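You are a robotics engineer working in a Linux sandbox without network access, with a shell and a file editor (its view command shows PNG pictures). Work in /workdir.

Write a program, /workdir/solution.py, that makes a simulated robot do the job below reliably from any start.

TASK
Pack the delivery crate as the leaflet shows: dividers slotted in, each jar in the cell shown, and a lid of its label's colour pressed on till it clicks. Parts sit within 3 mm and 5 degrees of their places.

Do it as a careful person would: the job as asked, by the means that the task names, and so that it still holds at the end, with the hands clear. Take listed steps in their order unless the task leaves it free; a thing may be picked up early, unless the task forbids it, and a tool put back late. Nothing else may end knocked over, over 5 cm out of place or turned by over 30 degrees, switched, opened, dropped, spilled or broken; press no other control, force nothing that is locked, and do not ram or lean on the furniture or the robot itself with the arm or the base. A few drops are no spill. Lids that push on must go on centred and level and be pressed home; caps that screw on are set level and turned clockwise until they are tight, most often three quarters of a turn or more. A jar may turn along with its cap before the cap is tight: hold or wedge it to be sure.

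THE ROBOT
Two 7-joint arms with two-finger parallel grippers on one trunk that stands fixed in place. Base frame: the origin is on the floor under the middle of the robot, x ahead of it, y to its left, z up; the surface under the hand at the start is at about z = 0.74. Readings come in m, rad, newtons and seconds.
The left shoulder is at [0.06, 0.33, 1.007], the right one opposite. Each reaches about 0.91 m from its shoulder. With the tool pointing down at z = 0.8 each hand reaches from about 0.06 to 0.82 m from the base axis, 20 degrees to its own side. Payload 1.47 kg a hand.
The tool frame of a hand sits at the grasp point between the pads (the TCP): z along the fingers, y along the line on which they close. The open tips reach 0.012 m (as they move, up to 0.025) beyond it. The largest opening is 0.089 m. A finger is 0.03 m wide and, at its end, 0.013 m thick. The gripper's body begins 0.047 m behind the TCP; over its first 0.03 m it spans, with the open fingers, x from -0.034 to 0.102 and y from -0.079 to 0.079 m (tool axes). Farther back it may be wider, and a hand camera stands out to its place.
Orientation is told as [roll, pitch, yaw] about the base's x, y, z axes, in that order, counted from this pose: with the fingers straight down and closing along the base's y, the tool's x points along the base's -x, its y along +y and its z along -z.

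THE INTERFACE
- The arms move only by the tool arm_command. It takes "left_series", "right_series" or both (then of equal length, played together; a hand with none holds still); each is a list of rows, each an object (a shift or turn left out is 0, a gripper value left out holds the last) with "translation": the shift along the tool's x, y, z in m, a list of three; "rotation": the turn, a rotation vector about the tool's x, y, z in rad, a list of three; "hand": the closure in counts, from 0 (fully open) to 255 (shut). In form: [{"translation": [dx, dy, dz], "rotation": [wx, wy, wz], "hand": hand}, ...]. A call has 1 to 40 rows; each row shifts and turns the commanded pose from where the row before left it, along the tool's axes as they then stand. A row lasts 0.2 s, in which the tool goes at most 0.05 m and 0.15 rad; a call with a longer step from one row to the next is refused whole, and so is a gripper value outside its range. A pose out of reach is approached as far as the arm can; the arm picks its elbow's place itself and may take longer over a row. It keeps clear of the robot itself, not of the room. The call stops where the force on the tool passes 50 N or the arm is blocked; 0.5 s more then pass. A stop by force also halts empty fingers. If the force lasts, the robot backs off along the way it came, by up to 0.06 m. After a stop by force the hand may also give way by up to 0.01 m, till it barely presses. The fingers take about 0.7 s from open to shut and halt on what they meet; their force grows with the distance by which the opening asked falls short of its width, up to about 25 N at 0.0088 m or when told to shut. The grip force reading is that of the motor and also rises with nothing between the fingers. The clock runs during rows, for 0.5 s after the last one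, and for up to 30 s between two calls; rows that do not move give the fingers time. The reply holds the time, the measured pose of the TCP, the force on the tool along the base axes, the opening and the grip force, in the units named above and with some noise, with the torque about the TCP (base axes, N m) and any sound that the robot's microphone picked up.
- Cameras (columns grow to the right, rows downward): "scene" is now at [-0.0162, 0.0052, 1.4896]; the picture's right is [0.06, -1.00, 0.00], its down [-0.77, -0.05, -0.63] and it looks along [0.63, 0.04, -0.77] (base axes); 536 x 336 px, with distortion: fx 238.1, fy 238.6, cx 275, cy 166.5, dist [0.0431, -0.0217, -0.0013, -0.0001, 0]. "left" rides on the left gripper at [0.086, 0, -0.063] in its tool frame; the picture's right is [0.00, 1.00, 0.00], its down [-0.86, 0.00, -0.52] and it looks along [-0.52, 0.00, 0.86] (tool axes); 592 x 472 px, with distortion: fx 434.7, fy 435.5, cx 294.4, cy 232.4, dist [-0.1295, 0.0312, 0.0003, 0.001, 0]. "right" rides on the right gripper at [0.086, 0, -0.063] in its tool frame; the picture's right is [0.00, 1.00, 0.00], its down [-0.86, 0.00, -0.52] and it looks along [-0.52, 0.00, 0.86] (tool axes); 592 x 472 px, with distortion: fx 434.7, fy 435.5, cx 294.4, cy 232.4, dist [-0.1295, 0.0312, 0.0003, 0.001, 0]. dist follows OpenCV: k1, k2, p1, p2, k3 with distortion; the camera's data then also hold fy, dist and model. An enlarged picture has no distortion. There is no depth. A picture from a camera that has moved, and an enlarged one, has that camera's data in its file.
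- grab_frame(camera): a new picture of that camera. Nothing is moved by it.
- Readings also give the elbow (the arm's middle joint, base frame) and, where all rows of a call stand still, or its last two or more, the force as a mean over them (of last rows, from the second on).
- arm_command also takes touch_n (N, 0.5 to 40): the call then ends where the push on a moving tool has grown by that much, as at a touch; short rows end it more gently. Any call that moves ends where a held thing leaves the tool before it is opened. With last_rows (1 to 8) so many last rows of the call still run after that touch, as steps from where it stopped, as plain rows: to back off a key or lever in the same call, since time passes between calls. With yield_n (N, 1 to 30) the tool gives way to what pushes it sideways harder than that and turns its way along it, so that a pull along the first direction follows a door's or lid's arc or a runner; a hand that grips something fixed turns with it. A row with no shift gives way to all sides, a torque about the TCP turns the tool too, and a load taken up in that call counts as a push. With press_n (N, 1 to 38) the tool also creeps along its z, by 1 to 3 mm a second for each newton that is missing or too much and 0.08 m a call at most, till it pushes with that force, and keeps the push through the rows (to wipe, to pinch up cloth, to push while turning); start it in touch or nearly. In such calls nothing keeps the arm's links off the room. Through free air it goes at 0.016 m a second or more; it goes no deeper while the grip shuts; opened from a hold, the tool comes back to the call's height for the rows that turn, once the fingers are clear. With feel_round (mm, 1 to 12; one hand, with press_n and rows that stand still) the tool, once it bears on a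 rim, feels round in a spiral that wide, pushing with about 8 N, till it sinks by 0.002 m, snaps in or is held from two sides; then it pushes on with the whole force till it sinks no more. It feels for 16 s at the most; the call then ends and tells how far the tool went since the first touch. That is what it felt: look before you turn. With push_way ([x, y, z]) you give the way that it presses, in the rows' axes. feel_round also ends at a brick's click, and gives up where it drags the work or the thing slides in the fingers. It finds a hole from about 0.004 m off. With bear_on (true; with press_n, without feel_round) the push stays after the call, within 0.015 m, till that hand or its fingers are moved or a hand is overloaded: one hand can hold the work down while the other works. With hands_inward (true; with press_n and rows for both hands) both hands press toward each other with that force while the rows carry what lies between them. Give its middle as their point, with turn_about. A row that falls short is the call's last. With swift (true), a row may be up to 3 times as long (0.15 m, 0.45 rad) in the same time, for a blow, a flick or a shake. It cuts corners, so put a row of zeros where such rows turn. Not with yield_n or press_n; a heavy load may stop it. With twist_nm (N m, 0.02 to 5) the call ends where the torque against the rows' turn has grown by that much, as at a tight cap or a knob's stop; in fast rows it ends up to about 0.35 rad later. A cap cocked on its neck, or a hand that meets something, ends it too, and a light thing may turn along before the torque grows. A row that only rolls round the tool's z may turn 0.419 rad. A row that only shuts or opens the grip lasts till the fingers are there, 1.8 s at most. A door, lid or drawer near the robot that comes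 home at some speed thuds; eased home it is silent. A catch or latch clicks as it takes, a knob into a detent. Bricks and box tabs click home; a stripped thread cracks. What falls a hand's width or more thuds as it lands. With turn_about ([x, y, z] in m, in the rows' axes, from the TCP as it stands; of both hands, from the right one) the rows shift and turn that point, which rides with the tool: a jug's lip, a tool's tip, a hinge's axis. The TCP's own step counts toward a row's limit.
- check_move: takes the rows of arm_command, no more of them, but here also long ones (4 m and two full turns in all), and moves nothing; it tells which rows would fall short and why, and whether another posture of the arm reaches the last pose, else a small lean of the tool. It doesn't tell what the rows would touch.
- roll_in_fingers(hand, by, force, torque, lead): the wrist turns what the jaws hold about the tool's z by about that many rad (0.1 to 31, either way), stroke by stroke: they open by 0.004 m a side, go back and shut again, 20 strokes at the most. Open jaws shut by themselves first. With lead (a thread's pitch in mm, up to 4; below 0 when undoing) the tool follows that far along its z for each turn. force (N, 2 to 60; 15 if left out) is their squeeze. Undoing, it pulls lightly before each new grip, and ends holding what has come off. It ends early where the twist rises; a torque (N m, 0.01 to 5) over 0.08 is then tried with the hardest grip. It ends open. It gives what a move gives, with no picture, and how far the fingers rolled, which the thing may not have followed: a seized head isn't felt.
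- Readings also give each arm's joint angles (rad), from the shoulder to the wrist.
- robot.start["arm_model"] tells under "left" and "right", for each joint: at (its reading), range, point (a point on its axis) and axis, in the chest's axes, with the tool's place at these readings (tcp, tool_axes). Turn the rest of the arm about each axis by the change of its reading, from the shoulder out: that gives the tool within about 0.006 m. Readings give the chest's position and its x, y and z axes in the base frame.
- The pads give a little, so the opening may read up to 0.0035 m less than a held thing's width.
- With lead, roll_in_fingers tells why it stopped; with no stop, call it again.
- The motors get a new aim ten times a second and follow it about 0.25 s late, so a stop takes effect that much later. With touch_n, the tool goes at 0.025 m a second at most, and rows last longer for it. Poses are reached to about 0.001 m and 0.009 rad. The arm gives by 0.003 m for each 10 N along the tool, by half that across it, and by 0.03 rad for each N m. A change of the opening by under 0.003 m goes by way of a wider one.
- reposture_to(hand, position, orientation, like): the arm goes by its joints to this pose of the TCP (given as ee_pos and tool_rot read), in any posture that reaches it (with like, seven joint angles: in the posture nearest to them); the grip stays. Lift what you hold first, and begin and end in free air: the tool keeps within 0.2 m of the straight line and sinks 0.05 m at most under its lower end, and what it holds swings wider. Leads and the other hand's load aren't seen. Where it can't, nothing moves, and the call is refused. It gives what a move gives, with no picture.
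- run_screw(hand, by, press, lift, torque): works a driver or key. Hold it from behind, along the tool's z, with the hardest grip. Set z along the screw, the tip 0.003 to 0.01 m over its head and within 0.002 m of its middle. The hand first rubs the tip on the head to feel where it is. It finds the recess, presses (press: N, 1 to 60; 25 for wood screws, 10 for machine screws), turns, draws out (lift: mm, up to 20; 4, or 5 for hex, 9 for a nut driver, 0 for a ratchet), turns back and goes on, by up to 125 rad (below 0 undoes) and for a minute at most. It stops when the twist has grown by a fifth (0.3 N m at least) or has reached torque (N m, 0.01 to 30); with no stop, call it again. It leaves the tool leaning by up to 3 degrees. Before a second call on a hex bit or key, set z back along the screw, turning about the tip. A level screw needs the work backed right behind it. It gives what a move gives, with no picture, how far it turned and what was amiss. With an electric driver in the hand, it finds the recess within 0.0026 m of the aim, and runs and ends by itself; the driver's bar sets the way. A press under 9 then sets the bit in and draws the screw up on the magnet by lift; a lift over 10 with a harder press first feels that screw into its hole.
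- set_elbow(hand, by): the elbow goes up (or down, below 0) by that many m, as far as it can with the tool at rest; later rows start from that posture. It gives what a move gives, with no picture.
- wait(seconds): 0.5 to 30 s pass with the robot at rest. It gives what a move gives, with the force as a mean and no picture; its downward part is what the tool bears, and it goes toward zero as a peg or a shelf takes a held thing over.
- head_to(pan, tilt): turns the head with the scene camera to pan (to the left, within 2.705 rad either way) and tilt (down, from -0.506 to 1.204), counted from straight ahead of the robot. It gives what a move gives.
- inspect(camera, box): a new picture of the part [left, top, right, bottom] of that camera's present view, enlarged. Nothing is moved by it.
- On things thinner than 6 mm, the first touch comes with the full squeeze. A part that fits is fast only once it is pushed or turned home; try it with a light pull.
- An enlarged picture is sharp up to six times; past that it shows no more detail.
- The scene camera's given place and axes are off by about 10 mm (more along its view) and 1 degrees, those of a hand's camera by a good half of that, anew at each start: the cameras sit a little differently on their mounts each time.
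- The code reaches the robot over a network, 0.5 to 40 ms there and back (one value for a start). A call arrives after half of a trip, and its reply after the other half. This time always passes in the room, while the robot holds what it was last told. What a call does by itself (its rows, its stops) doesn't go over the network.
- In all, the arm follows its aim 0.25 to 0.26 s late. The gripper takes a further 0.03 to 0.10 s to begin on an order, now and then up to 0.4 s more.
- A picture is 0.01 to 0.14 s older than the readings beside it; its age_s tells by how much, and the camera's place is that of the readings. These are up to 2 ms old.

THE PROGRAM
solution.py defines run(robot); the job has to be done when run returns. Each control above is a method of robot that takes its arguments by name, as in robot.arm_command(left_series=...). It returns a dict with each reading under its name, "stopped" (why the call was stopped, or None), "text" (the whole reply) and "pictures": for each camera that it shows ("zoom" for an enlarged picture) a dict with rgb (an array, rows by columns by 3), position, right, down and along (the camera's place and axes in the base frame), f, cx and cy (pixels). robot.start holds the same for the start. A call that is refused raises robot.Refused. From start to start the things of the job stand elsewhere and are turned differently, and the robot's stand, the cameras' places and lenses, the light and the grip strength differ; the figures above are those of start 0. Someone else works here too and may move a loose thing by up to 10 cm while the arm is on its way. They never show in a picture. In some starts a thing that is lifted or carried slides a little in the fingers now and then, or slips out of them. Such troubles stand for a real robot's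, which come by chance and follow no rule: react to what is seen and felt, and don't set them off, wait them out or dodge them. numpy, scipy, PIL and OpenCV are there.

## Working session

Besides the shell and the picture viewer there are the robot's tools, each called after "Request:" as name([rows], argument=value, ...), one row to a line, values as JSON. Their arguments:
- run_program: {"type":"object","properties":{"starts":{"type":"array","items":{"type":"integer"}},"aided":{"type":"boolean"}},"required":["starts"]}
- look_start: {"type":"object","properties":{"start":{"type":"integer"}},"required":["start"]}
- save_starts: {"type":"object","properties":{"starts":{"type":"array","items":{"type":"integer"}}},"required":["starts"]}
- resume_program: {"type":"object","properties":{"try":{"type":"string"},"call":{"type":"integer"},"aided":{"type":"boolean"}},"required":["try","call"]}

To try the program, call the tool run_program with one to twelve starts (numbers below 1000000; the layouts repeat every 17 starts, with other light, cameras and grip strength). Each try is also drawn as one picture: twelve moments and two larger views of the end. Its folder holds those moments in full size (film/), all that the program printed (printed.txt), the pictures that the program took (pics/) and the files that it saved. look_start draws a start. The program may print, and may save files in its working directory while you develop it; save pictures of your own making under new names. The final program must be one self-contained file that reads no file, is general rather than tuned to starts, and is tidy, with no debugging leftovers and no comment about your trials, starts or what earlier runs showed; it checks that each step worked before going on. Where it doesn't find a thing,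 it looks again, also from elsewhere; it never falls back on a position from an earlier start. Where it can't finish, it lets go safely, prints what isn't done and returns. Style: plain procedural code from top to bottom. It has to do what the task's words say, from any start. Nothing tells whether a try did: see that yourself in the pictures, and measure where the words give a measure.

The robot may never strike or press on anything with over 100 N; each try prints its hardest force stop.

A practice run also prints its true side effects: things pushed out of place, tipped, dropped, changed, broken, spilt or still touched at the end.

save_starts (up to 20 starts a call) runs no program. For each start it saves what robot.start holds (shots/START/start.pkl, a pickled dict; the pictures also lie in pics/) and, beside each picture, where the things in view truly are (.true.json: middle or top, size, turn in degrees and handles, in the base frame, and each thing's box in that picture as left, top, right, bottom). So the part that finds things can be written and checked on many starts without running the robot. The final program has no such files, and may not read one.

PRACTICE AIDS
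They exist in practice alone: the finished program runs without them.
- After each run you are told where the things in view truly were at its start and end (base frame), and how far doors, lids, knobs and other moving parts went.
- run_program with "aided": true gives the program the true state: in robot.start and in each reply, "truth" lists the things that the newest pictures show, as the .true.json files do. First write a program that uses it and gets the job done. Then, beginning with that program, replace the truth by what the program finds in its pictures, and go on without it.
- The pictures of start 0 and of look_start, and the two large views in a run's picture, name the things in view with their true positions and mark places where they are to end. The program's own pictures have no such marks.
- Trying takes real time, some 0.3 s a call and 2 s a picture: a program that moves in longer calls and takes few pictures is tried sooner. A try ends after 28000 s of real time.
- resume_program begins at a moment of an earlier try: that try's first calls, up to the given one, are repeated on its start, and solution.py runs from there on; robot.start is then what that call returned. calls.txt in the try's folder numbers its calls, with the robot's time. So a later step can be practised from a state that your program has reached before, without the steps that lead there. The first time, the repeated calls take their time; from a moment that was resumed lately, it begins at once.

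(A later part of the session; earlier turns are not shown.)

```bash
cd /workdir && cat src/35_shapes.py src/40_find.py
```

```text
# ---------------------------------------------------------------- the parts' shapes

def crate_boxes(pose, shrink=0.0):
    """The four walls with their liners."""
    a, b, boxes = CRATE_L / 2 - shrink, CRATE_W / 2 - shrink, []
    deep, top = WALL + LINER - 2 * shrink, (LINER_H - shrink if shrink else CRATE_H)
    for s in (-1, 1):
        boxes += [box(pose, (-a, s * b, 0), (a, s * (b - deep), top)), box(pose, (s * a, -b, 0), (s * (a - deep), b, top))]
    return boxes


def crate_shape(eye):
    """The rim's outer edge, the liners' inner edge and the sides of the slots."""
    bevel = 0.00025
    a, b, rim = CRATE_L / 2 - bevel, CRATE_W / 2 - bevel, CRATE_H - bevel
    c, d = CRATE_L / 2 - WALL - LINER + bevel, CRATE_W / 2 - WALL - LINER + bevel
    top, gap, low = LINER_H - bevel, SLOT / 2 + bevel, CRATE_FLOOR + 0.006
    edges = []
    for s in (-1, 1):
        edges += [line((-a, s * b, rim), (a, s * b, rim), (0, -s, 0)), line((s * a, -b, rim), (s * a, b, rim), (-s, 0, 0), 0.003)]
        edges += [line((k * PITCH + gap, s * d, top), ((k + 1) * PITCH - gap, s * d, top), (0, s, 0)) for k in range(-2, 2)]
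        for t in (-1, 1):
            edges.append(line((s * c, t * gap, top), (s * c, t * d, top), (s, 0, 0), 0.003))
            if s * eye[0] < c - 0.03:
                edges.append(line((s * c, t * gap, low), (s * c, t * gap, top), (0, t, 0), 0.003))
            if s * eye[1] < d - 0.03:
                edges += [line((k * PITCH + t * gap, s * d, low), (k * PITCH + t * gap, s * d, top), (t, 0, 0), 0.003)
                          for k in (-1, 0, 1)]
    edges = np.vstack(edges)
    return edges[~hidden(edges[:, :3], eye, crate_boxes(np.eye(4), 0.0006))]


def tray_shape(eye):
    """The straight parts of the rim's outer edge, but for those whose outer wall shows."""
    a, b, corner, edges = TRAY_L / 2, TRAY_W / 2, 0.02, []
    for s in (-1, 1):
        if s * eye[1] < b + 0.2 * eye[2]:
            edges.append(line((-a, s * b, TRAY_H), (a, s * b, TRAY_H), (0, -s, 0), trim=corner))
        if s * eye[0] < a + 0.2 * eye[2]:
            edges.append(line((s * a, -b, TRAY_H), (s * a, b, TRAY_H), (-s, 0, 0), trim=corner))
    return np.vstack(edges)


def rack_boxes(pose):
    """The rack's plate and its two rails, from the pose of the long divider in it."""
    near, far = -0.015, 3 * RACK_PITCH + 0.015
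    rails = [box(pose, (s * RAIL_ASIDE - 0.005, near, 0), (s * RAIL_ASIDE + 0.005, far, RAIL_H)) for s in (-1, 1)]
    return rails + [box(pose, (-0.075, near, -RACK_FLOOR), (0.075, far, 0))]


def divider_pieces(length):
    """A divider as rectangles (x from, x to, z from, z to): the long one is notched from above, a short one from below."""
    notches, (low, high) = ((-PITCH, 0, PITCH), (0, HIGH - NOTCH)) if length == LONG else ((0,), (NOTCH, HIGH))
    cuts = [-length / 2] + [x + s * SLOT / 2 for x in notches for s in (-1, 1)] + [length / 2]
    return [(a, b, low, high) if k % 2 else (a, b, 0, HIGH) for k, (a, b) in enumerate(zip(cuts, cuts[1:]))]


def divider_boxes(length, pose, shrink=0.0):
    return [box(pose, (a + shrink, -THICK / 2 + shrink, low + shrink), (b - shrink, THICK / 2 - shrink, high - shrink))
            for a, b, low, high in divider_pieces(length)]


def divider_shape(length):
    pieces, bevel = divider_pieces(length), 0.0001
    side, edges = THICK / 2 - bevel, []
    for k, (a, b, low, high) in enumerate(pieces):
        for s in (-1, 1):
            edges += [line((a, s * side, z), (b, s * side, z), (0, -s, way), 0.003)
                      for z, way in ((low + bevel, 1), (high - bevel, -1))]
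        if k % 2 == 0:
            for x, way, near in ((a + bevel, 1, k - 1), (b - bevel, -1, k + 1)):
                bottom, top = (0, HIGH) if near in (-1, len(pieces)) else (HIGH - NOTCH, HIGH) if length == LONG else (0, NOTCH)
                edges += [line((x, s * side, bottom), (x, s * side, top), (way, -s, 0), 0.002) for s in (-1, 1)]
                edges += [line((x, -side, z), (x, side, z), (way, 0, up), 0.0011)
                          for z, up in ((bevel, 1), (HIGH - bevel, -1)) if bottom <= z <= top]
    edges, solid = np.vstack(edges), divider_boxes(length, np.eye(4), 0.0003)
    return lambda eye: edges[~hidden(edges[:, :3], eye, solid)]


def arc(radius, z, start, stop, inward_r, inward_z, count):
    angles = np.linspace(start, stop, count)
    out = np.stack([np.cos(angles), np.sin(angles), 0 * angles], 1)
    return np.c_[radius * out + z * UP, np.cross(UP, out), inward_r * out + inward_z * UP]


def flanks(radius, low, high, facing, half):
    return [line(radius * heading(facing + s * half) + low * UP, radius * heading(facing + s * half) + high * UP,
                 -heading(facing + s * half), 0.002) for s in (-1, 1)]


def lid_shape(eye):
    """The outline of a lid, from whichever side."""
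    facing, half = np.arctan2(eye[1], eye[0]), np.arccos(min(1, LID_R / max(np.hypot(eye[0], eye[1]), 1e-6)))
    bevel, way = 0.0004, 1 if eye[2] > LID_H / 2 else -1
    near, far = (LID_H / 2 + s * way * (LID_H / 2 - bevel) for s in (1, -1))
    edges = [arc(LID_R - bevel, near, facing + half, facing + 2 * np.pi - half, -1, -way, int(70 - 22 * half))]
    if half > 0.3:
        edges += [arc(LID_R - bevel, far, facing - half, facing + half, -1, way, int(22 * half))]
    return np.vstack(edges + (flanks(LID_R, 0.001, LID_H - 0.001, facing, half) if half > 1.0 else []))


def band_shape(eye):
    """The upper and lower edge of a jar's label."""
    facing, half = np.arctan2(eye[1], eye[0]), np.arccos(min(0.9, JAR_R / max(np.hypot(eye[0], eye[1]), 1e-6)))
    return np.vstack([arc(JAR_R, z, facing - 0.85 * half, facing + 0.85 * half, 0, way, 40) for z, way in ((BAND_LOW, 1), (BAND_HIGH, -1))])


def jar_shape(eye):
    """The edges of a jar's pale glass: at its label and on both sides of its rim."""
    label = band_shape(eye) * [1, 1, 1, 1, 1, 1, -1, -1, -1]
    return np.vstack([label] + [arc(RIM_R + s * 0.0011, RIM_Z, 0, 2 * np.pi, -s, 0, 48) for s in (-1, 1)])


def hollow_shape(_):
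    """The inner edge of a lid's skirt, which shows when the lid lies upside down."""
    return arc(LID_R - 0.0035, 0, 0, 2 * np.pi, 1, 0, 48)


def round_boxes(radius, high, pose):
    """A jar or lid as boxes that together come close to its round outline."""
    return [box(pose @ flat(0, 0, 0, k * np.pi / 4), (-radius, -0.414 * radius, 0), (radius, 0.414 * radius, high))
            for k in range(4)]


def leaflet_boxes(pose):
    return [box(pose, (-LEAFLET_W / 2, -0.006, 0), (LEAFLET_W / 2, 0, LEAFLET_H))]


# For the round parts: the shape of what is coloured on them, and the height of its middle.
ROUND = {"lid": {"shape": lid_shape, "seen": LID_H / 2}, "jar": {"shape": band_shape, "seen": (BAND_LOW + BAND_HIGH) / 2}}


# ---------------------------------------------------------------- finding things

def best_overlay(image, grid, yaws, pattern, z):
    """The level pose at which a pattern, a function of a thing's own x and y, agrees best with an image of a grid."""
    cell = grid[0, 1, 0] - grid[0, 0, 0]
    u, v = np.meshgrid(*[np.arange(-85, 86) * cell] * 2)
    best = (-np.inf, None)
    for yaw in yaws * DEG:
        kernel = pattern(u * np.cos(yaw) + v * np.sin(yaw), v * np.cos(yaw) - u * np.sin(yaw)).astype(np.float32)
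        score = cv2.filter2D(image, -1, kernel, borderType=cv2.BORDER_CONSTANT)
        row, column = np.unravel_index(score.argmax(), score.shape)
        if score.max() > best[0]:
            best = (score.max(), flat(*grid[row, column, :2], z, yaw))
    return best[1]


def find_crate(view):
    """The crate's pose up to half a turn, from its bright rim, and the share of its edges that fit."""
    def rim(x, y):
        return np.abs(np.minimum(CRATE_L / 2 - np.abs(x), CRATE_W / 2 - np.abs(y)) - 0.0035) < 0.0035

    grid = level_grid((0.2, -0.5), (0.95, 0.5), 0.002, TABLE + CRATE_H)
    pixels = project(view, grid)
    warm = sample(view["rgb"][..., 0] - view["rgb"][..., 2], pixels).clip(0)
    ridge = np.tanh(4 * (warm / (cv2.GaussianBlur(warm, (0, 0), 4) + 0.3 * warm.mean()) - 0.8)) * in_picture(view, pixels)
    pose = best_overlay(ridge - cv2.GaussianBlur(ridge, (0, 0), 5), grid, np.arange(-180, 0, 2), rim, TABLE)
    pose = best_match([view], "wood", crate_shape, pose, around(pose, 0.006, 0.0015, np.arange(-2, 2.1, 1) * DEG))
    pose, shares = refit([view], "wood", crate_shape, pose, [0.01, 0.01, 0.01, 0.02, 0.02, 0.03])
    return flat(pose[0, 3], pose[1, 3], TABLE, yaw_of(pose)), shares[0]


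def find_tray(view, hand):
    """The pose of the pale tray on a hand's side, and the share of its edges that fit."""
    def border(x, y):
        depth = np.minimum(TRAY_L / 2 - np.abs(x), TRAY_W / 2 - np.abs(y))
        return np.sign(depth) * (np.abs(depth) < 0.015)

    grid = level_grid((0.2, min(0, SIDE[hand] * 0.7)), (0.95, max(0, SIDE[hand] * 0.7)), 0.003, TABLE + TRAY_H)
    pixels = project(view, grid)
    red, _, blue = np.moveaxis(sample(view["rgb"], pixels), -1, 0)
    pale = np.tanh(blue / np.percentile(blue, 80)) * np.clip(blue / (red + 0.01), 0, 0.7) * in_picture(view, pixels)
    pose = best_overlay(pale, grid, np.arange(-30, 31, 1.5), border, TABLE)
    pose = best_match([view], "glass", tray_shape, pose, around(pose, 0.016, 0.001, np.arange(-2, 2.1, 0.5) * DEG))
    pose, shares = refit([view], "glass", tray_shape, pose, ON_TABLE)
    return pose, shares[0]


def match_crate(view, crate, far):
    """The crate's pose as one uncalibrated view shows it, and the share of its edges that fit."""
    rough = best_match([view], "wood", crate_shape, crate, around(crate, far, 0.003, np.arange(-3, 3.1, 1.5) * DEG), gap=2.5)
    sight, tries = unit(view["pose"][:3, 3] - rough[:3, 3]), []
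    for nearer in np.linspace(-1, 1, 9) * (0.052 if view["camera"] == "scene" else 0.024):
        pose = shifted(rough, nearer * sight)
        pose = best_match([view], "wood", crate_shape, pose, around(pose, 0.008, 0.001, (-0.7 * DEG, 0, 0.7 * DEG)), gap=1.2)
        pose, shares = refit([view], "wood", crate_shape, pose, [0.005, 0.005, 0.005, 0.012, 0.012, 0.02], reaches=(4, 3, 2, 1.5))
        tries.append((pose, shares[0]))
    return max(tries, key=lambda one: one[1])


def calibrate(views, crate):
    """Fits the crate's pose and the cameras' mounting errors together; returns the pose and each view's share."""
    cameras = sorted({view["camera"] for view in views})
    spread = [0.02, 0.02, 0.00005, 0.05]
    for camera in cameras:
        spread += [0.008, 0.008, 0.02] + [0.012] * 3 if camera == "scene" else [0.005, 0.005, 0.01] + [0.008] * 3

    def placed(view):
        at = 4 + 6 * cameras.index(view["camera"])
        return lambda x: (shifted(crate, x[:3]) @ flat(0, 0, 0, x[3]), eye_of(view, x[at:at + 6]))

    # Each view is first matched by itself; the common start is what agrees best with them all.
    marks = np.array([(x * CRATE_L / 2, y * CRATE_W / 2, CRATE_H) for x in (-1, 0, 1) for y in (-1, 1)])
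    goals = []
    for view in views:
        pose, share = match_crate(view, crate, 0.036)
        if share > 0.75:
            goals.append((view, project(view, apply(pose, marks))))

    def misses(x):
        parts = [(project(view, apply(placed(view)(x)[0], marks), placed(view)(x)[1]) - goal).ravel() for view, goal in goals]
        return np.concatenate(parts + [0.5 * x / spread])

    start = optimize.least_squares(misses, np.zeros(len(spread)), x_scale=spread, loss="soft_l1").x
    x, shares = fit([(view, "wood", crate_shape, placed(view), ()) for view in views], spread, (3, 2, 1.5), start)
    for k, camera in enumerate(cameras):
        known["mount"][camera] = x[4 + 6 * k:10 + 6 * k]
    return placed(views[0])(x)[0], shares


def dots_on_front(views, crate):
    """How red the two dots are on the crate's side at -y, in the view that shows them best."""
    spots = apply(crate, [(s * 0.086 + x, -CRATE_W / 2, 0.019) for s in (-1, 1) for x in (-0.004, 0, 0.004)])
    best = 0.0
    for view in views:
        pixels, eye = project(view, spots), eye_of(view)[:3, 3]
        seen = in_picture(view, pixels) & ~hidden(spots, eye, hands_in(view))
        if seen.any() and unit(eye - crate[:3, 3] + CRATE_W / 2 * crate[:3, 1]) @ crate[:3, 1] < -0.1:
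            best = max(best, sample(channel(view, "red"), pixels[seen]).mean())
    return best


def rack_places(rack):
    """The dividers' kinds and poses in the rack, from the long one's pose."""
    return [("short divider" if k else "long divider", rack @ frame((0, k * RACK_PITCH, 0))) for k in range(4)]


def rack_shape(eye):
    places, edges = rack_places(np.eye(4)), []
    for kind, pose in places:
        part = KINDS[kind]["shape"](eye - pose[:3, 3])
        part[:, :3] += pose[:3, 3]
        others = [one for other, at in places if at is not pose for one in KINDS[other]["boxes"](at)]
        edges.append(part[(part[:, 2] > 0.016) & ~hidden(part[:, :3], eye, others)])
    return np.vstack(edges)


def find_rack(view):
    """The long divider's pose in the full rack and the share of the dividers' edges that fit."""
    def outline(x, y):
        depth = np.maximum(np.minimum(LONG / 2 - np.abs(x), np.minimum(y + 0.02, 0.012 - y)),
                           np.minimum(SHORT / 2 - np.abs(x), np.minimum(y, 3 * RACK_PITCH + 0.012 - y)))
        return (depth > 0) - 0.7 * ((depth <= 0) & (depth > -0.012))

    grid = level_grid((0.3, -0.5), (1.0, 0.5), 0.003, TABLE + RACK_FLOOR + HIGH - 0.01)
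    pixels = project(view, grid)
    board = sample(channel(view, "board"), pixels) * in_picture(view, pixels)
    pose = best_overlay(board, grid, np.arange(-135, -44, 3), outline, TABLE + RACK_FLOOR)
    pose = best_match([view], "any", rack_shape, pose, around(pose, 0.012, 0.0015, np.arange(-3, 3.1, 1) * DEG), gap=1.0)
    pose, shares = refit([view], "any", rack_shape, pose, [0.005, 0.005, 0.001, 0.003, 0.003, 0.02], reaches=(2, 1.5, 1.5))
    return pose, shares[0]


def round_scores(view, kind, places, blockers):
    """How well the outline of a standing jar or lid shows at each place, by colour."""
    eye = eye_of(view)
    middles = places + UP * ROUND[kind]["seen"]
    way = eye[:3, 3] - middles
    seen = in_picture(view, project(view, middles), 12)
    seen[seen] = ~hidden(middles[seen], eye[:3, 3], hands_in(view) + list(blockers))
    if kind == "jar":
        seen &= np.hypot(way[:, 0], way[:, 1]) > 0.25 * way[:, 2] + JAR_R
    edges = ROUND[kind]["shape"](np.array([0.15, 0, 0.2]))[::3]
    pairs = np.stack([edges[:, :3] + side * 0.0035 * edges[:, 6:9] for side in (1, -1)])
    facing = unit(way[seen] * (1, 1, 0))[:, None, None]
    pixels = project(view, places[seen, None, None] + pairs[..., :1] * facing + pairs[..., 1:2] * np.cross(UP, facing) + pairs[..., 2:] * UP)
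    scores = np.zeros((len(COLOURS), len(places)))
    for row, colour in zip(scores, COLOURS):
        inside, outside = np.moveaxis(sample(channel(view, colour), pixels), 1, 0)
        clear = np.tanh(np.minimum(inside - outside, 3 * inside - 0.06) / (0.04 + 0.5 * inside.clip(0)))
        row[seen] = np.sort(clear, 1)[:, :int(0.7 * len(edges))].mean(1)
    return scores


def find_round(views, kind, z, blockers):
    """The jars or lids that the views show standing at a level, as (score, colour, pose), clearest first."""
    grid = level_grid((0.33, -0.7), (1.03, 0.7), 0.003, z)
    maps = np.max([round_scores(view, kind, grid.reshape(-1, 3), blockers) for view in views], 0).reshape(-1, *grid.shape[:2])
    found = []
    for colour, row, column in np.argwhere((maps == ndimage.maximum_filter(maps, (1, 9, 9))) & (maps > 0.35)):
        found.append((maps[colour, row, column], COLOURS[colour], frame(grid[row, column])))
    kept = []
    for entry in sorted(found, key=lambda entry: -entry[0]):
        if all(apart(entry[2], other[2]) > 0.045 for other in kept):
            kept.append(entry)
    return kept


def find_plan(view):
    """The colours of the leaflet's eight discs, back row first and from the left, and the leaflet's pose; or None."""
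    discs = []
    for colour, level in zip(COLOURS, (0.25, 0.21, 0.11, 0.11)):
        mask = cv2.morphologyEx((channel(view, colour) > level).astype(np.uint8), cv2.MORPH_OPEN, np.ones((3, 3)))
        _, _, stats, middles = cv2.connectedComponentsWithStats(mask)
        discs += [(area, colour, middle) for (_, _, wide, high, area), middle in zip(stats[1:], middles[1:])
                  if area > 30 and 0.6 < area / (wide * high) < 0.92 and 0.6 < wide / high < 1.7]
    discs = sorted(discs, key=lambda disc: -disc[0])[:24]
    middles, areas = np.array([disc[2] for disc in discs]), np.array([disc[0] for disc in discs])
    lattice = np.array([(column, row) for row in range(2) for column in range(4)], float)
    for a, b, c in itertools.permutations(range(len(discs)), 3):
        along, down = (middles[b] - middles[a]) / 3, middles[c] - middles[a]
        pitch = np.linalg.norm(along)
        if along[0] < 0.8 * pitch or down[1] < 0.5 * pitch or np.linalg.norm(down) > 1.3 * pitch:
            continue
        gaps = np.linalg.norm((middles[a] + lattice @ [along, down])[:, None] - middles, axis=2)
        chosen = gaps.argmin(1)
        if gaps.min(1).max() < 0.2 * pitch and areas[chosen].min() > max(0.6 * areas[chosen].max(), 0.25 * pitch ** 2):
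            return [discs[k][1] for k in chosen], leaflet_at(view, middles[chosen])
    return None


def leaflet_at(view, discs):
    """The leaflet's pose, with z up its leaning sheet, from the pixels of its plan's discs."""
    rows = [on_level(view, pixels, TABLE + 0.002 + (PLAN_UP + up * PLAN_PITCH) * np.cos(LEAFLET_LEAN))
            for pixels, up in ((discs[:4], 0.5), (discs[4:], -0.5))]
    along = sum(row[3] - row[0] for row in rows)
    axes = rot(UP * np.arctan2(along[1], along[0])) @ rot((-LEAFLET_LEAN, 0, 0))
    return frame(np.mean(rows, (0, 1)), axes) @ frame((-PLAN_ASIDE, 0, -PLAN_UP))
```

```bash
cd /workdir && cat src/45_plan.py src/50_motion.py
```

```text
# ---------------------------------------------------------------- choosing poses for the hands

def rim_points(length, width, z, corner=0.0):
    corners = [(-length / 2, -width / 2, z), (length / 2, -width / 2, z), (length / 2, width / 2, z), (-length / 2, width / 2, z)]
    points = np.vstack([line(a, b, UP, 0.005, 0)[:, :3] for a, b in zip(corners, corners[1:] + corners)])
    inner = np.array([length / 2 - corner, width / 2 - corner, z])
    core = np.clip(points, -inner, inner)
    return core + corner * unit(points - core)


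def round_points(radius, high):
    rings = [(radius, z) for z in np.linspace(0, high, int(high / 0.012) + 2)] + [(radius / 2, 0), (radius / 2, high)]
    return np.vstack([arc(r, z, 0, 2 * np.pi, 0, 0, int(1200 * r))[:, :3] for r, z in rings])


def divider_kind(length, tips):
    boxes = functools.partial(divider_boxes, length)
    return {"boxes": boxes, "points": points_in(boxes(np.eye(4)), 0.009), "shape": divider_shape(length),
            "size": (length, THICK, HIGH), "tips": tips, "lean": 45}


def round_kind(radius, high, shape, tips, lean):
    return {"boxes": functools.partial(round_boxes, radius, high), "points": round_points(radius, high), "shape": shape,
            "size": (2 * radius, 2 * radius, high), "tips": tips, "lean": lean}


# For each kind of thing: the boxes that may hide what is behind it, and points on it that the hands keep clear of.
# For the parts also: their shape in pictures, their size, the height of the finger tips above their foot,
# and how far the hand may lean while putting them in place.
KINDS = {
    "long divider": divider_kind(LONG, 0.016),
    "short divider": divider_kind(SHORT, 0.018),
    "jar": round_kind(JAR_R, JAR_H, band_shape, 0.048, 25),
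    "lid": round_kind(LID_R, LID_H, lid_shape, 0.002, 35),
    "crate": {"boxes": crate_boxes,
              "points": np.vstack([rim_points(CRATE_L - inset, CRATE_W - inset, z)
                                   for inset in (0, 2 * (WALL + LINER)) for z in (CRATE_H / 2, CRATE_H)])},
    "tray": {"boxes": lambda pose: [],
             "points": np.vstack([rim_points(TRAY_L - inset, TRAY_W - inset, TRAY_H, 0.015) for inset in (0, 0.012)])},
    "rack": {"boxes": lambda pose: [], "points": points_in(rack_boxes(np.eye(4)), 0.011)},
    "leaflet": {"boxes": leaflet_boxes, "points": points_in(leaflet_boxes(np.eye(4)), 0.012)},
}


def obstacles(near, skip):
    """Points on the known things round a pose, and where the fingers have met something."""
    points = [apply(thing["pose"], KINDS[thing["kind"]]["points"]) for thing in known["things"] if thing is not skip]
    points = np.vstack(points + known["felt"])
    return points[np.linalg.norm(points[:, :2] - near[:2, 3], axis=1) < 0.35]


def clearance(tool, points, width, shut=None):
    """How far a hand stays from the nearest of the points, up to ROOM; below zero if it meets them or the table."""
    near, least = apply(inverse(tool), points), ROOM
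    near = near[(np.abs(near[:, :2]) < 0.115).all(1)]
    for k, (pose, half) in enumerate(hand_boxes(np.eye(4), width, shut=shut)):
        # The finger tips come down gently and may graze what a part rests on.
        middle = pose[:3, 3] - UP * (0.002 if k >= 4 else 0)
        if apply(tool, middle)[2] - np.abs(tool[2, :3]) @ half < TABLE + (0 if k >= 4 else ROOM):
            return -1.0
        beyond = np.abs(near - middle) - half
        least = np.min(np.linalg.norm(beyond.clip(0), axis=1) + beyond.max(1).clip(None, 0), initial=least)
    return least


def tool_at(place, yaw, lean=0.0):
    """A tool pose. Its camera lies opposite to the yaw's heading; a lean tips the fingers towards the camera."""
    return frame(place, rot(UP * yaw) @ DOWN @ rot((0, lean, 0)))


def tip_and_yaw(hand, tool):
    """A tool's turn, split into the tipping of its axis and the yaw that the wrist has wound up."""
    axis = np.cross(-UP, tool[:3, 2])
    tip = unit(axis) * tipping(tool)
    middle = SIDE[hand] * 160 * DEG
    return tip, middle + wrap(yaw_of(rot(-tip) @ tool[:3, :3] @ DOWN) - middle)


def tipping(tool):
    """The angle between a tool's axis and straight down."""
    return np.pi - tilt_of(tool)


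def stretch(hand, tool):
    """How far the arm's wrist is from its shoulder with the tool at a pose."""
    way = apply(tool, (0, 0, -0.247)) - SHOULDER[hand]
    along = way @ tool[:3, 2]
    return np.hypot(along, np.sqrt(way @ way - along ** 2) - 0.076)


def best_tool(hand, options, thing, width, shut=None, rise=RISE, yaw=None):
    """Of (cost, tool) options, the one that is cheap, clear of other things and in reach, also when raised.

    Returns its merit and the tool; the tool is None if no option will do.
    """
    points, best = obstacles(options[0][1], thing), (-np.inf, None)
    for cost, tool in options:
        wound = tip_and_yaw(hand, tool)[1]
        reach = max(stretch(hand, shifted(tool, UP * up)) for up in (0, rise))
        cost += 0.003 * reach + 0.0004 * abs(wound - (SIDE[hand] * 135 * DEG if yaw is None else yaw))
        if ROOM - cost > best[0] and 0.25 < reach < 0.638 and abs(SIDE[hand] * wound - 160 * DEG) < 135 * DEG:
            room = clearance(tool, points, width, shut)
            if room > 0.001 and room - cost > best[0]:
                best = (room - cost, tool)
    return best


def to_take(width):
    """The fingers' opening for going round a thing of this width."""
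    return max(width + 0.012, 0.022)


def to_leave(width):
    """The fingers' opening for drawing off it."""
    return max(width + 0.009, 0.016)


def turns_of(kind):
    """The turns about its own z that leave a part as it is."""
    return np.arange(0, 360, 7.5 if kind in ROUND else 180) * DEG


def stance(kind, pose):
    """How a part lies: "standing", "upside down" or "lying", a frame under it whose z points up through it, and
    its size along that frame's axes."""
    length, thick, high = KINDS[kind]["size"]
    pose = upright(pose) if tilt_of(pose) < 6 * DEG else pose
    rising = pose[2, :3]
    if abs(rising[2]) > (np.cos(50 * DEG) if kind in ROUND else abs(rising[1])):
        name, x, z, size = "standing" if rising[2] > 0 else "upside down", (1, 0, 0), UP * np.sign(rising[2]), (length, thick, high)
    elif kind in ROUND:
        name, x, z, size = "lying", UP, unit(rising * (1, 1, 0)), (high, thick, length)
    else:
        name, x, z, size = "lying", (1, 0, 0), unit(rising * (0, 1, 0)), (length, high, thick)
    return name, pose @ frame(UP * high / 2 - z * size[2] / 2, np.c_[x, np.cross(z, x), z]), size


def grasps(kind, pose, lean):
    """The (cost, tool) options that would grip a part at a pose.

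    A part that does not stand is taken near an end, which leaves room for the other hand.
    """
    name, base, (length, width, high) = stance(kind, pose)
    tips = 0.001 + high / 10 if name == "lying" else KINDS[kind]["tips"]
    end, options = max(length / 2 - 0.023, 0), []
    for turn in (0, np.pi) if name == "lying" else turns_of(kind):
        if kind in DIVIDERS and name != "standing":
            places = [(-end, 0, 0), (end, 0, 0)]
        elif name == "lying":
            places = [(-end, 0, 0)]
        else:
            places = [heading(turn) * (0.033 if kind == "short divider" else -min(0.008, 0.025 * np.sin(lean)))]
        for place in places:
            tool = base @ tool_at(place + UP * (tips + 0.015 * np.sin(lean)), turn, lean) @ frame(-UP * finger_reach(width))
            options.append((0.008 * tipping(tool), tool))
    return options


def choose_grasp(thing, goal=None):
    """The merit, hand and tool pose of the best grasp with which the thing can also be put at the goal."""
    kind, best = thing["kind"], (-np.inf, None, None)
    name, _, (_, width, _) = stance(kind, thing["pose"])
    if goal is not None and name != "standing":
        return best
    for lean in np.arange(0, 61 if goal is None else KINDS[kind]["lean"] + 1, 5) * DEG:
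        taking = grasps(kind, thing["pose"], lean)
        for hand in SIDE:
            merit, tool = best_tool(hand, taking, thing, to_take(width), width)
            if goal is not None and merit + ROOM > best[0]:
                merit += best_tool(hand, grasps(kind, goal, lean), thing, to_leave(width), width, goal_rise(goal))[0]
            elif goal is not None:
                continue
            if merit > best[0]:
                best = (merit, hand, tool)
    return best


def goal_rise(goal):
    """How far above a goal the thing for it is carried."""
    return max(TABLE + RISE - goal[2, 3], 0.04)


def choose_placing(goal):
    """The tool pose that sets the held thing at a goal, turned as suits the hand; None if there is none."""
    hand, thing, hold, width = (known["held"][key] for key in ("hand", "thing", "hold", "width"))
    options = [(0, goal @ flat(0, 0, 0, turn) @ inverse(hold)) for turn in turns_of(thing["kind"])]
    if tipping(options[0][1]) > 70 * DEG:
        return None
    return best_tool(hand, options, thing, to_leave(width), width, goal_rise(goal), tip_and_yaw(hand, tool_of(hand))[1])[1]


def choose_meeting():
    """The poses at which the holding hand offers its part in the air and the other hand takes it as if it stood."""
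    giver, thing, hold, width = (known["held"][key] for key in ("hand", "thing", "hold", "width"))
    kind, standing = thing["kind"], frame(UP * 2 * TABLE)
    giving, middle = standing @ inverse(hold), standing @ frame(UP * KINDS[kind]["size"][2] / 2)
    points = points_in(hand_boxes(giving, to_take(width), shut=width), 0.008)
    across, best = KINDS[kind]["size"][1], (-np.inf, None, None)
    for lean in (0, 10 * DEG, 20 * DEG):
        for cost, taking in grasps(kind, standing, lean)[::3 if kind in ROUND else 1]:
            room = clearance(taking, points, to_take(across) + 0.006, across)
            # The hands come from their own sides, and the pair may be rolled about the line between them.
            between = unit(giving[:3, 2] - taking[:3, 2]) * -SIDE[giver]
            aside = unit(np.cross(between, (0.6, 0.7, 0.4)))
            facing = inverse(frame(middle[:3, 3], np.c_[aside, between, np.cross(aside, between)]))
            for roll in np.arange(0, 360 if room > 0.002 else 0, 15) * DEG:
                tools = [frame(MEETING, rot((0, roll, 0))) @ facing @ tool for tool in (giving, taking)]
                merit = room - cost + sum(best_tool(hand, [(0.01 * tipping(tool), tool)], thing, width, rise=0)[0]
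                                          for hand, tool in zip((giver, OTHER[giver]), tools))
                if merit > best[0]:
                    best = (merit, *tools)
    return best[1:]


def viewpoint(hand, target, yaw, lean, distance):
    """A tool pose whose camera has the target in the part of its picture that the fingers leave free."""
    tool = tool_at((0, 0, 0), SIDE[hand] * yaw * DEG, lean * DEG)
    return shifted(tool, target - apply(tool, CAMERA_AT + distance * np.array([-np.sin(24 * DEG), 0, np.cos(24 * DEG)])))


def choose_viewpoint(hand, thing, yaw):
    """A tool pose from which the hand's camera sees a thing aslant, with as little as may be in the way."""
    target = thing["pose"][:3, 3] + UP * (ROUND[thing["kind"]]["seen"] if thing["kind"] in ROUND else HIGH)
    blockers, options = solids(thing["pose"], thing), []
    for turn, (lean, distance, cost) in itertools.product(range(30, 300, 15), ((-12, 0.25, 0), (0, 0.25, 0.002), (62, 0.31, 0.004))):
        tool = viewpoint(hand, target, turn, lean, distance)
        eye = apply(tool, CAMERA_AT)
        near = target + [JAR_R * heading(np.arctan2(*(eye - target)[1::-1]) + aside) - UP * 0.005 for aside in (-0.9, 0, 0.9)]
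        options.append((cost + 0.006 * hidden(near, eye, blockers).mean(), tool))
    return best_tool(hand, options, None, WIDE_OPEN, rise=0, yaw=yaw)[1]


# ---------------------------------------------------------------- moving

def tool_of(hand):
    return tool_in(known["reading"], hand)


def rows_along(hand, poses, step=0.04):
    """The rows that lead from pose to pose in straight lines."""
    rows = []
    for a, b in zip(poses, poses[1:]):
        (tip_a, yaw_a), (tip_b, yaw_b) = tip_and_yaw(hand, a), tip_and_yaw(hand, b)
        turn = np.hypot(np.linalg.norm(tip_b - tip_a), yaw_b - yaw_a)
        count = int(max(np.linalg.norm(b[:3, 3] - a[:3, 3]) / step, turn / 0.135)) + 1
        last = a
        for share in np.arange(1, count + 1) / count:
            now = frame(a[:3, 3] + share * (b[:3, 3] - a[:3, 3]),
                        rot(tip_a + share * (tip_b - tip_a)) @ rot(UP * (yaw_a + share * (yaw_b - yaw_a))) @ DOWN)
            change = inverse(last) @ now
            rows.append({"translation": change[:3, 3].tolist(), "rotation": rotvec(change[:3, :3]).tolist()})
            last = now
    return rows


def rows_by(hand, shift, step):
    """The rows of a straight shift, given in the base's axes."""
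    count = int(np.linalg.norm(shift) / step) + 1
    return [{"translation": (np.asarray(shift) @ tool_of(hand)[:3, :3] / count).tolist()} for _ in range(count)]


def rest(count):
    return [{} for _ in range(count)]


def take_reading(reading):
    """Notes a reply and returns why its call stopped, or None. Raises Trouble if the held thing is gone."""
    known["reading"] = reading
    known["heard"] += str(reading.get("heard", ""))
    if known["held"]:
        hand, thing = known["held"]["hand"], known["held"]["thing"]
        if reading[hand + "_width"] < 0.5 * known["held"]["width"] or "left the tool" in (reading["stopped"] or ""):
            log('SLIP', thing["kind"], six(held_pose()), st(hand))  #dev
            thing.update(pose=flat(*held_pose()[:2, 3], TABLE), astray=True)
            known["held"] = None
            raise Trouble("it slipped out of the fingers")
    return reading["stopped"]


def holds(hand):
    return known["held"] is not None and known["held"]["hand"] == hand


def held_pose():
    return tool_of(known["held"]["hand"]) @ known["held"]["hold"]


def play(robot, hand, rows, **options):
    for first in range(0, len(rows), 40):
        stopped = take_reading(robot.arm_command(**{hand + "_series": rows[first:first + 40]}, **options))
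        if stopped:
            return stopped
    return None


def move(robot, hand, *poses, step=0.04):
    """Goes through free air to the last of the poses."""
    def arrived():
        miss = inverse(tool_of(hand)) @ poses[-1]
        return np.linalg.norm(miss[:3, 3]) < 0.003 and np.linalg.norm(rotvec(miss[:3, :3])) < 0.03

    stopped = play(robot, hand, rows_along(hand, (tool_of(hand),) + poses, step) + rest(3))
    if not stopped and not arrived():
        stopped = play(robot, hand, rest(4))
    for raise_elbow in (False, True):
        if not stopped and not arrived():
            log('  short', diff(tool_of(hand), poses[-1]), known["reading"][hand + "_joint angles"])  #dev
            if raise_elbow:
                take_reading(robot.set_elbow(hand=hand, by=0.2))
            stopped = play(robot, hand, rows_along(hand, (tool_of(hand), poses[-1]), step / 2) + rest(4))
    if stopped or not arrived():
        raise Trouble(f"the {hand} arm did not arrive")


def reposture(robot, hand, tool, like):
    offset = known["offset"][hand]
    angles = Rotation.from_matrix(rot(-offset[3:]) @ tool[:3, :3] @ DOWN).as_euler("xyz")
    try:
        take_reading(robot.reposture_to(hand=hand, position=(tool[:3, 3] - offset[:3]).tolist(),
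                                        orientation=angles.tolist(), like=list(like)))
    except robot.Refused:
        log('  refused')  #dev
        move(robot, hand, tool)


def settle(robot, hand, goal, near=0.0005, tries=4):
    """Brings the tool, which is in free air and close by, as near to a pose as the arm's smallest steps allow."""
    aim = goal
    for _ in range(tries):
        reposture(robot, hand, aim, known["reading"][hand + "_joint angles"])
        miss = tool_of(hand) @ inverse(goal)
        turn = rotvec(miss[:3, :3])
        if apart(tool_of(hand), goal) < near and abs(turn[2]) < 6 * near:
            return
        aim = frame(goal[:3, 3], rot(-0.5 * turn) @ aim[:3, :3])


def feel_to(robot, hand, place, force, step):
    """Goes gently to a place, and tells whether it touched something on the way."""
    return bool(play(robot, hand, rows_by(hand, place - tool_of(hand)[:3, 3], step) + rest(1), touch_n=force))


def lower(robot, hand, z, force, step):
    """Goes gently straight down to a height, and tells whether it touched something on the way."""
    place = tool_of(hand)[:3, 3]
    return place[2] > z and feel_to(robot, hand, np.r_[place[:2], z], force, step)


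def lift(robot, hand, by):
    """Raises the tool, gently at first."""
    start = min(by, 0.03)
    if play(robot, hand, rows_by(hand, UP * start, 0.006) + rows_by(hand, UP * (by - start), 0.025) + rest(1)):
        raise Trouble(f"the {hand} hand caught on something")


def set_opening(robot, hand, width):
    counts = np.interp(width, [0, 0.012, 0.026, 0.047, 0.068, WIDE_OPEN], [255, 220, 180, 120, 60, 0])
    play(robot, hand, [{"hand": int(counts)}] + rest(2))
    return known["reading"][hand + "_width"]


def look(robot, camera, window=None):
    if window is None:
        picture = robot.grab_frame(camera=camera)["pictures"][camera]
    else:
        picture = robot.inspect(camera=camera, box=[int(side) for side in window])["pictures"]["zoom"]
    return make_view(picture, camera, known["reading"])


def zoom(robot, low, high):
    """The scene camera's enlarged picture of a box in the room."""
    pixels = project(known["scene"], np.array(list(itertools.product(*zip(low, high)))))
    return look(robot, "scene", np.r_[np.maximum(pixels.min(0), 0), np.minimum(pixels.max(0), known["scene"]["rgb"].shape[1::-1])])


def park_pose(hand):
    """A place out of the other hand's way and out of the scene camera's view; with a load, over the table."""
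    return tool_at((0.47, SIDE[hand] * 0.43, 0.93) if holds(hand) else (0.30, SIDE[hand] * 0.52, 1.05), SIDE[hand] * 90 * DEG)


def travel(robot, hand, goal):
    """Goes to a pose over the tops of all things, and only straight out and back near the leaflet."""
    if apart(goal, park_pose(hand)) > 0.02:
        park(robot, OTHER[hand])
    start = tool_of(hand)
    way = [shifted(pose, (0.62 - pose[0, 3], 0, max(0, 0.93 - pose[2, 3]))) for pose in (start, goal) if pose[0, 3] > 0.7]
    move(robot, hand, *way, goal)


def park(robot, *hands):
    """Takes hands to their parking places. An empty one also gets its elbow up again."""
    for hand in hands:
        pose = frame(park_pose(hand)[:3, 3], (tool_of(hand) if holds(hand) else park_pose(hand))[:3, :3])
        if apart(tool_of(hand), pose) > 0.02:
            travel(robot, hand, pose)
        if not holds(hand) and np.abs(np.subtract(known["reading"][hand + "_joint angles"], ELBOW_UP)).max() > 0.8:
            reposture(robot, hand, pose, ELBOW_UP)
```

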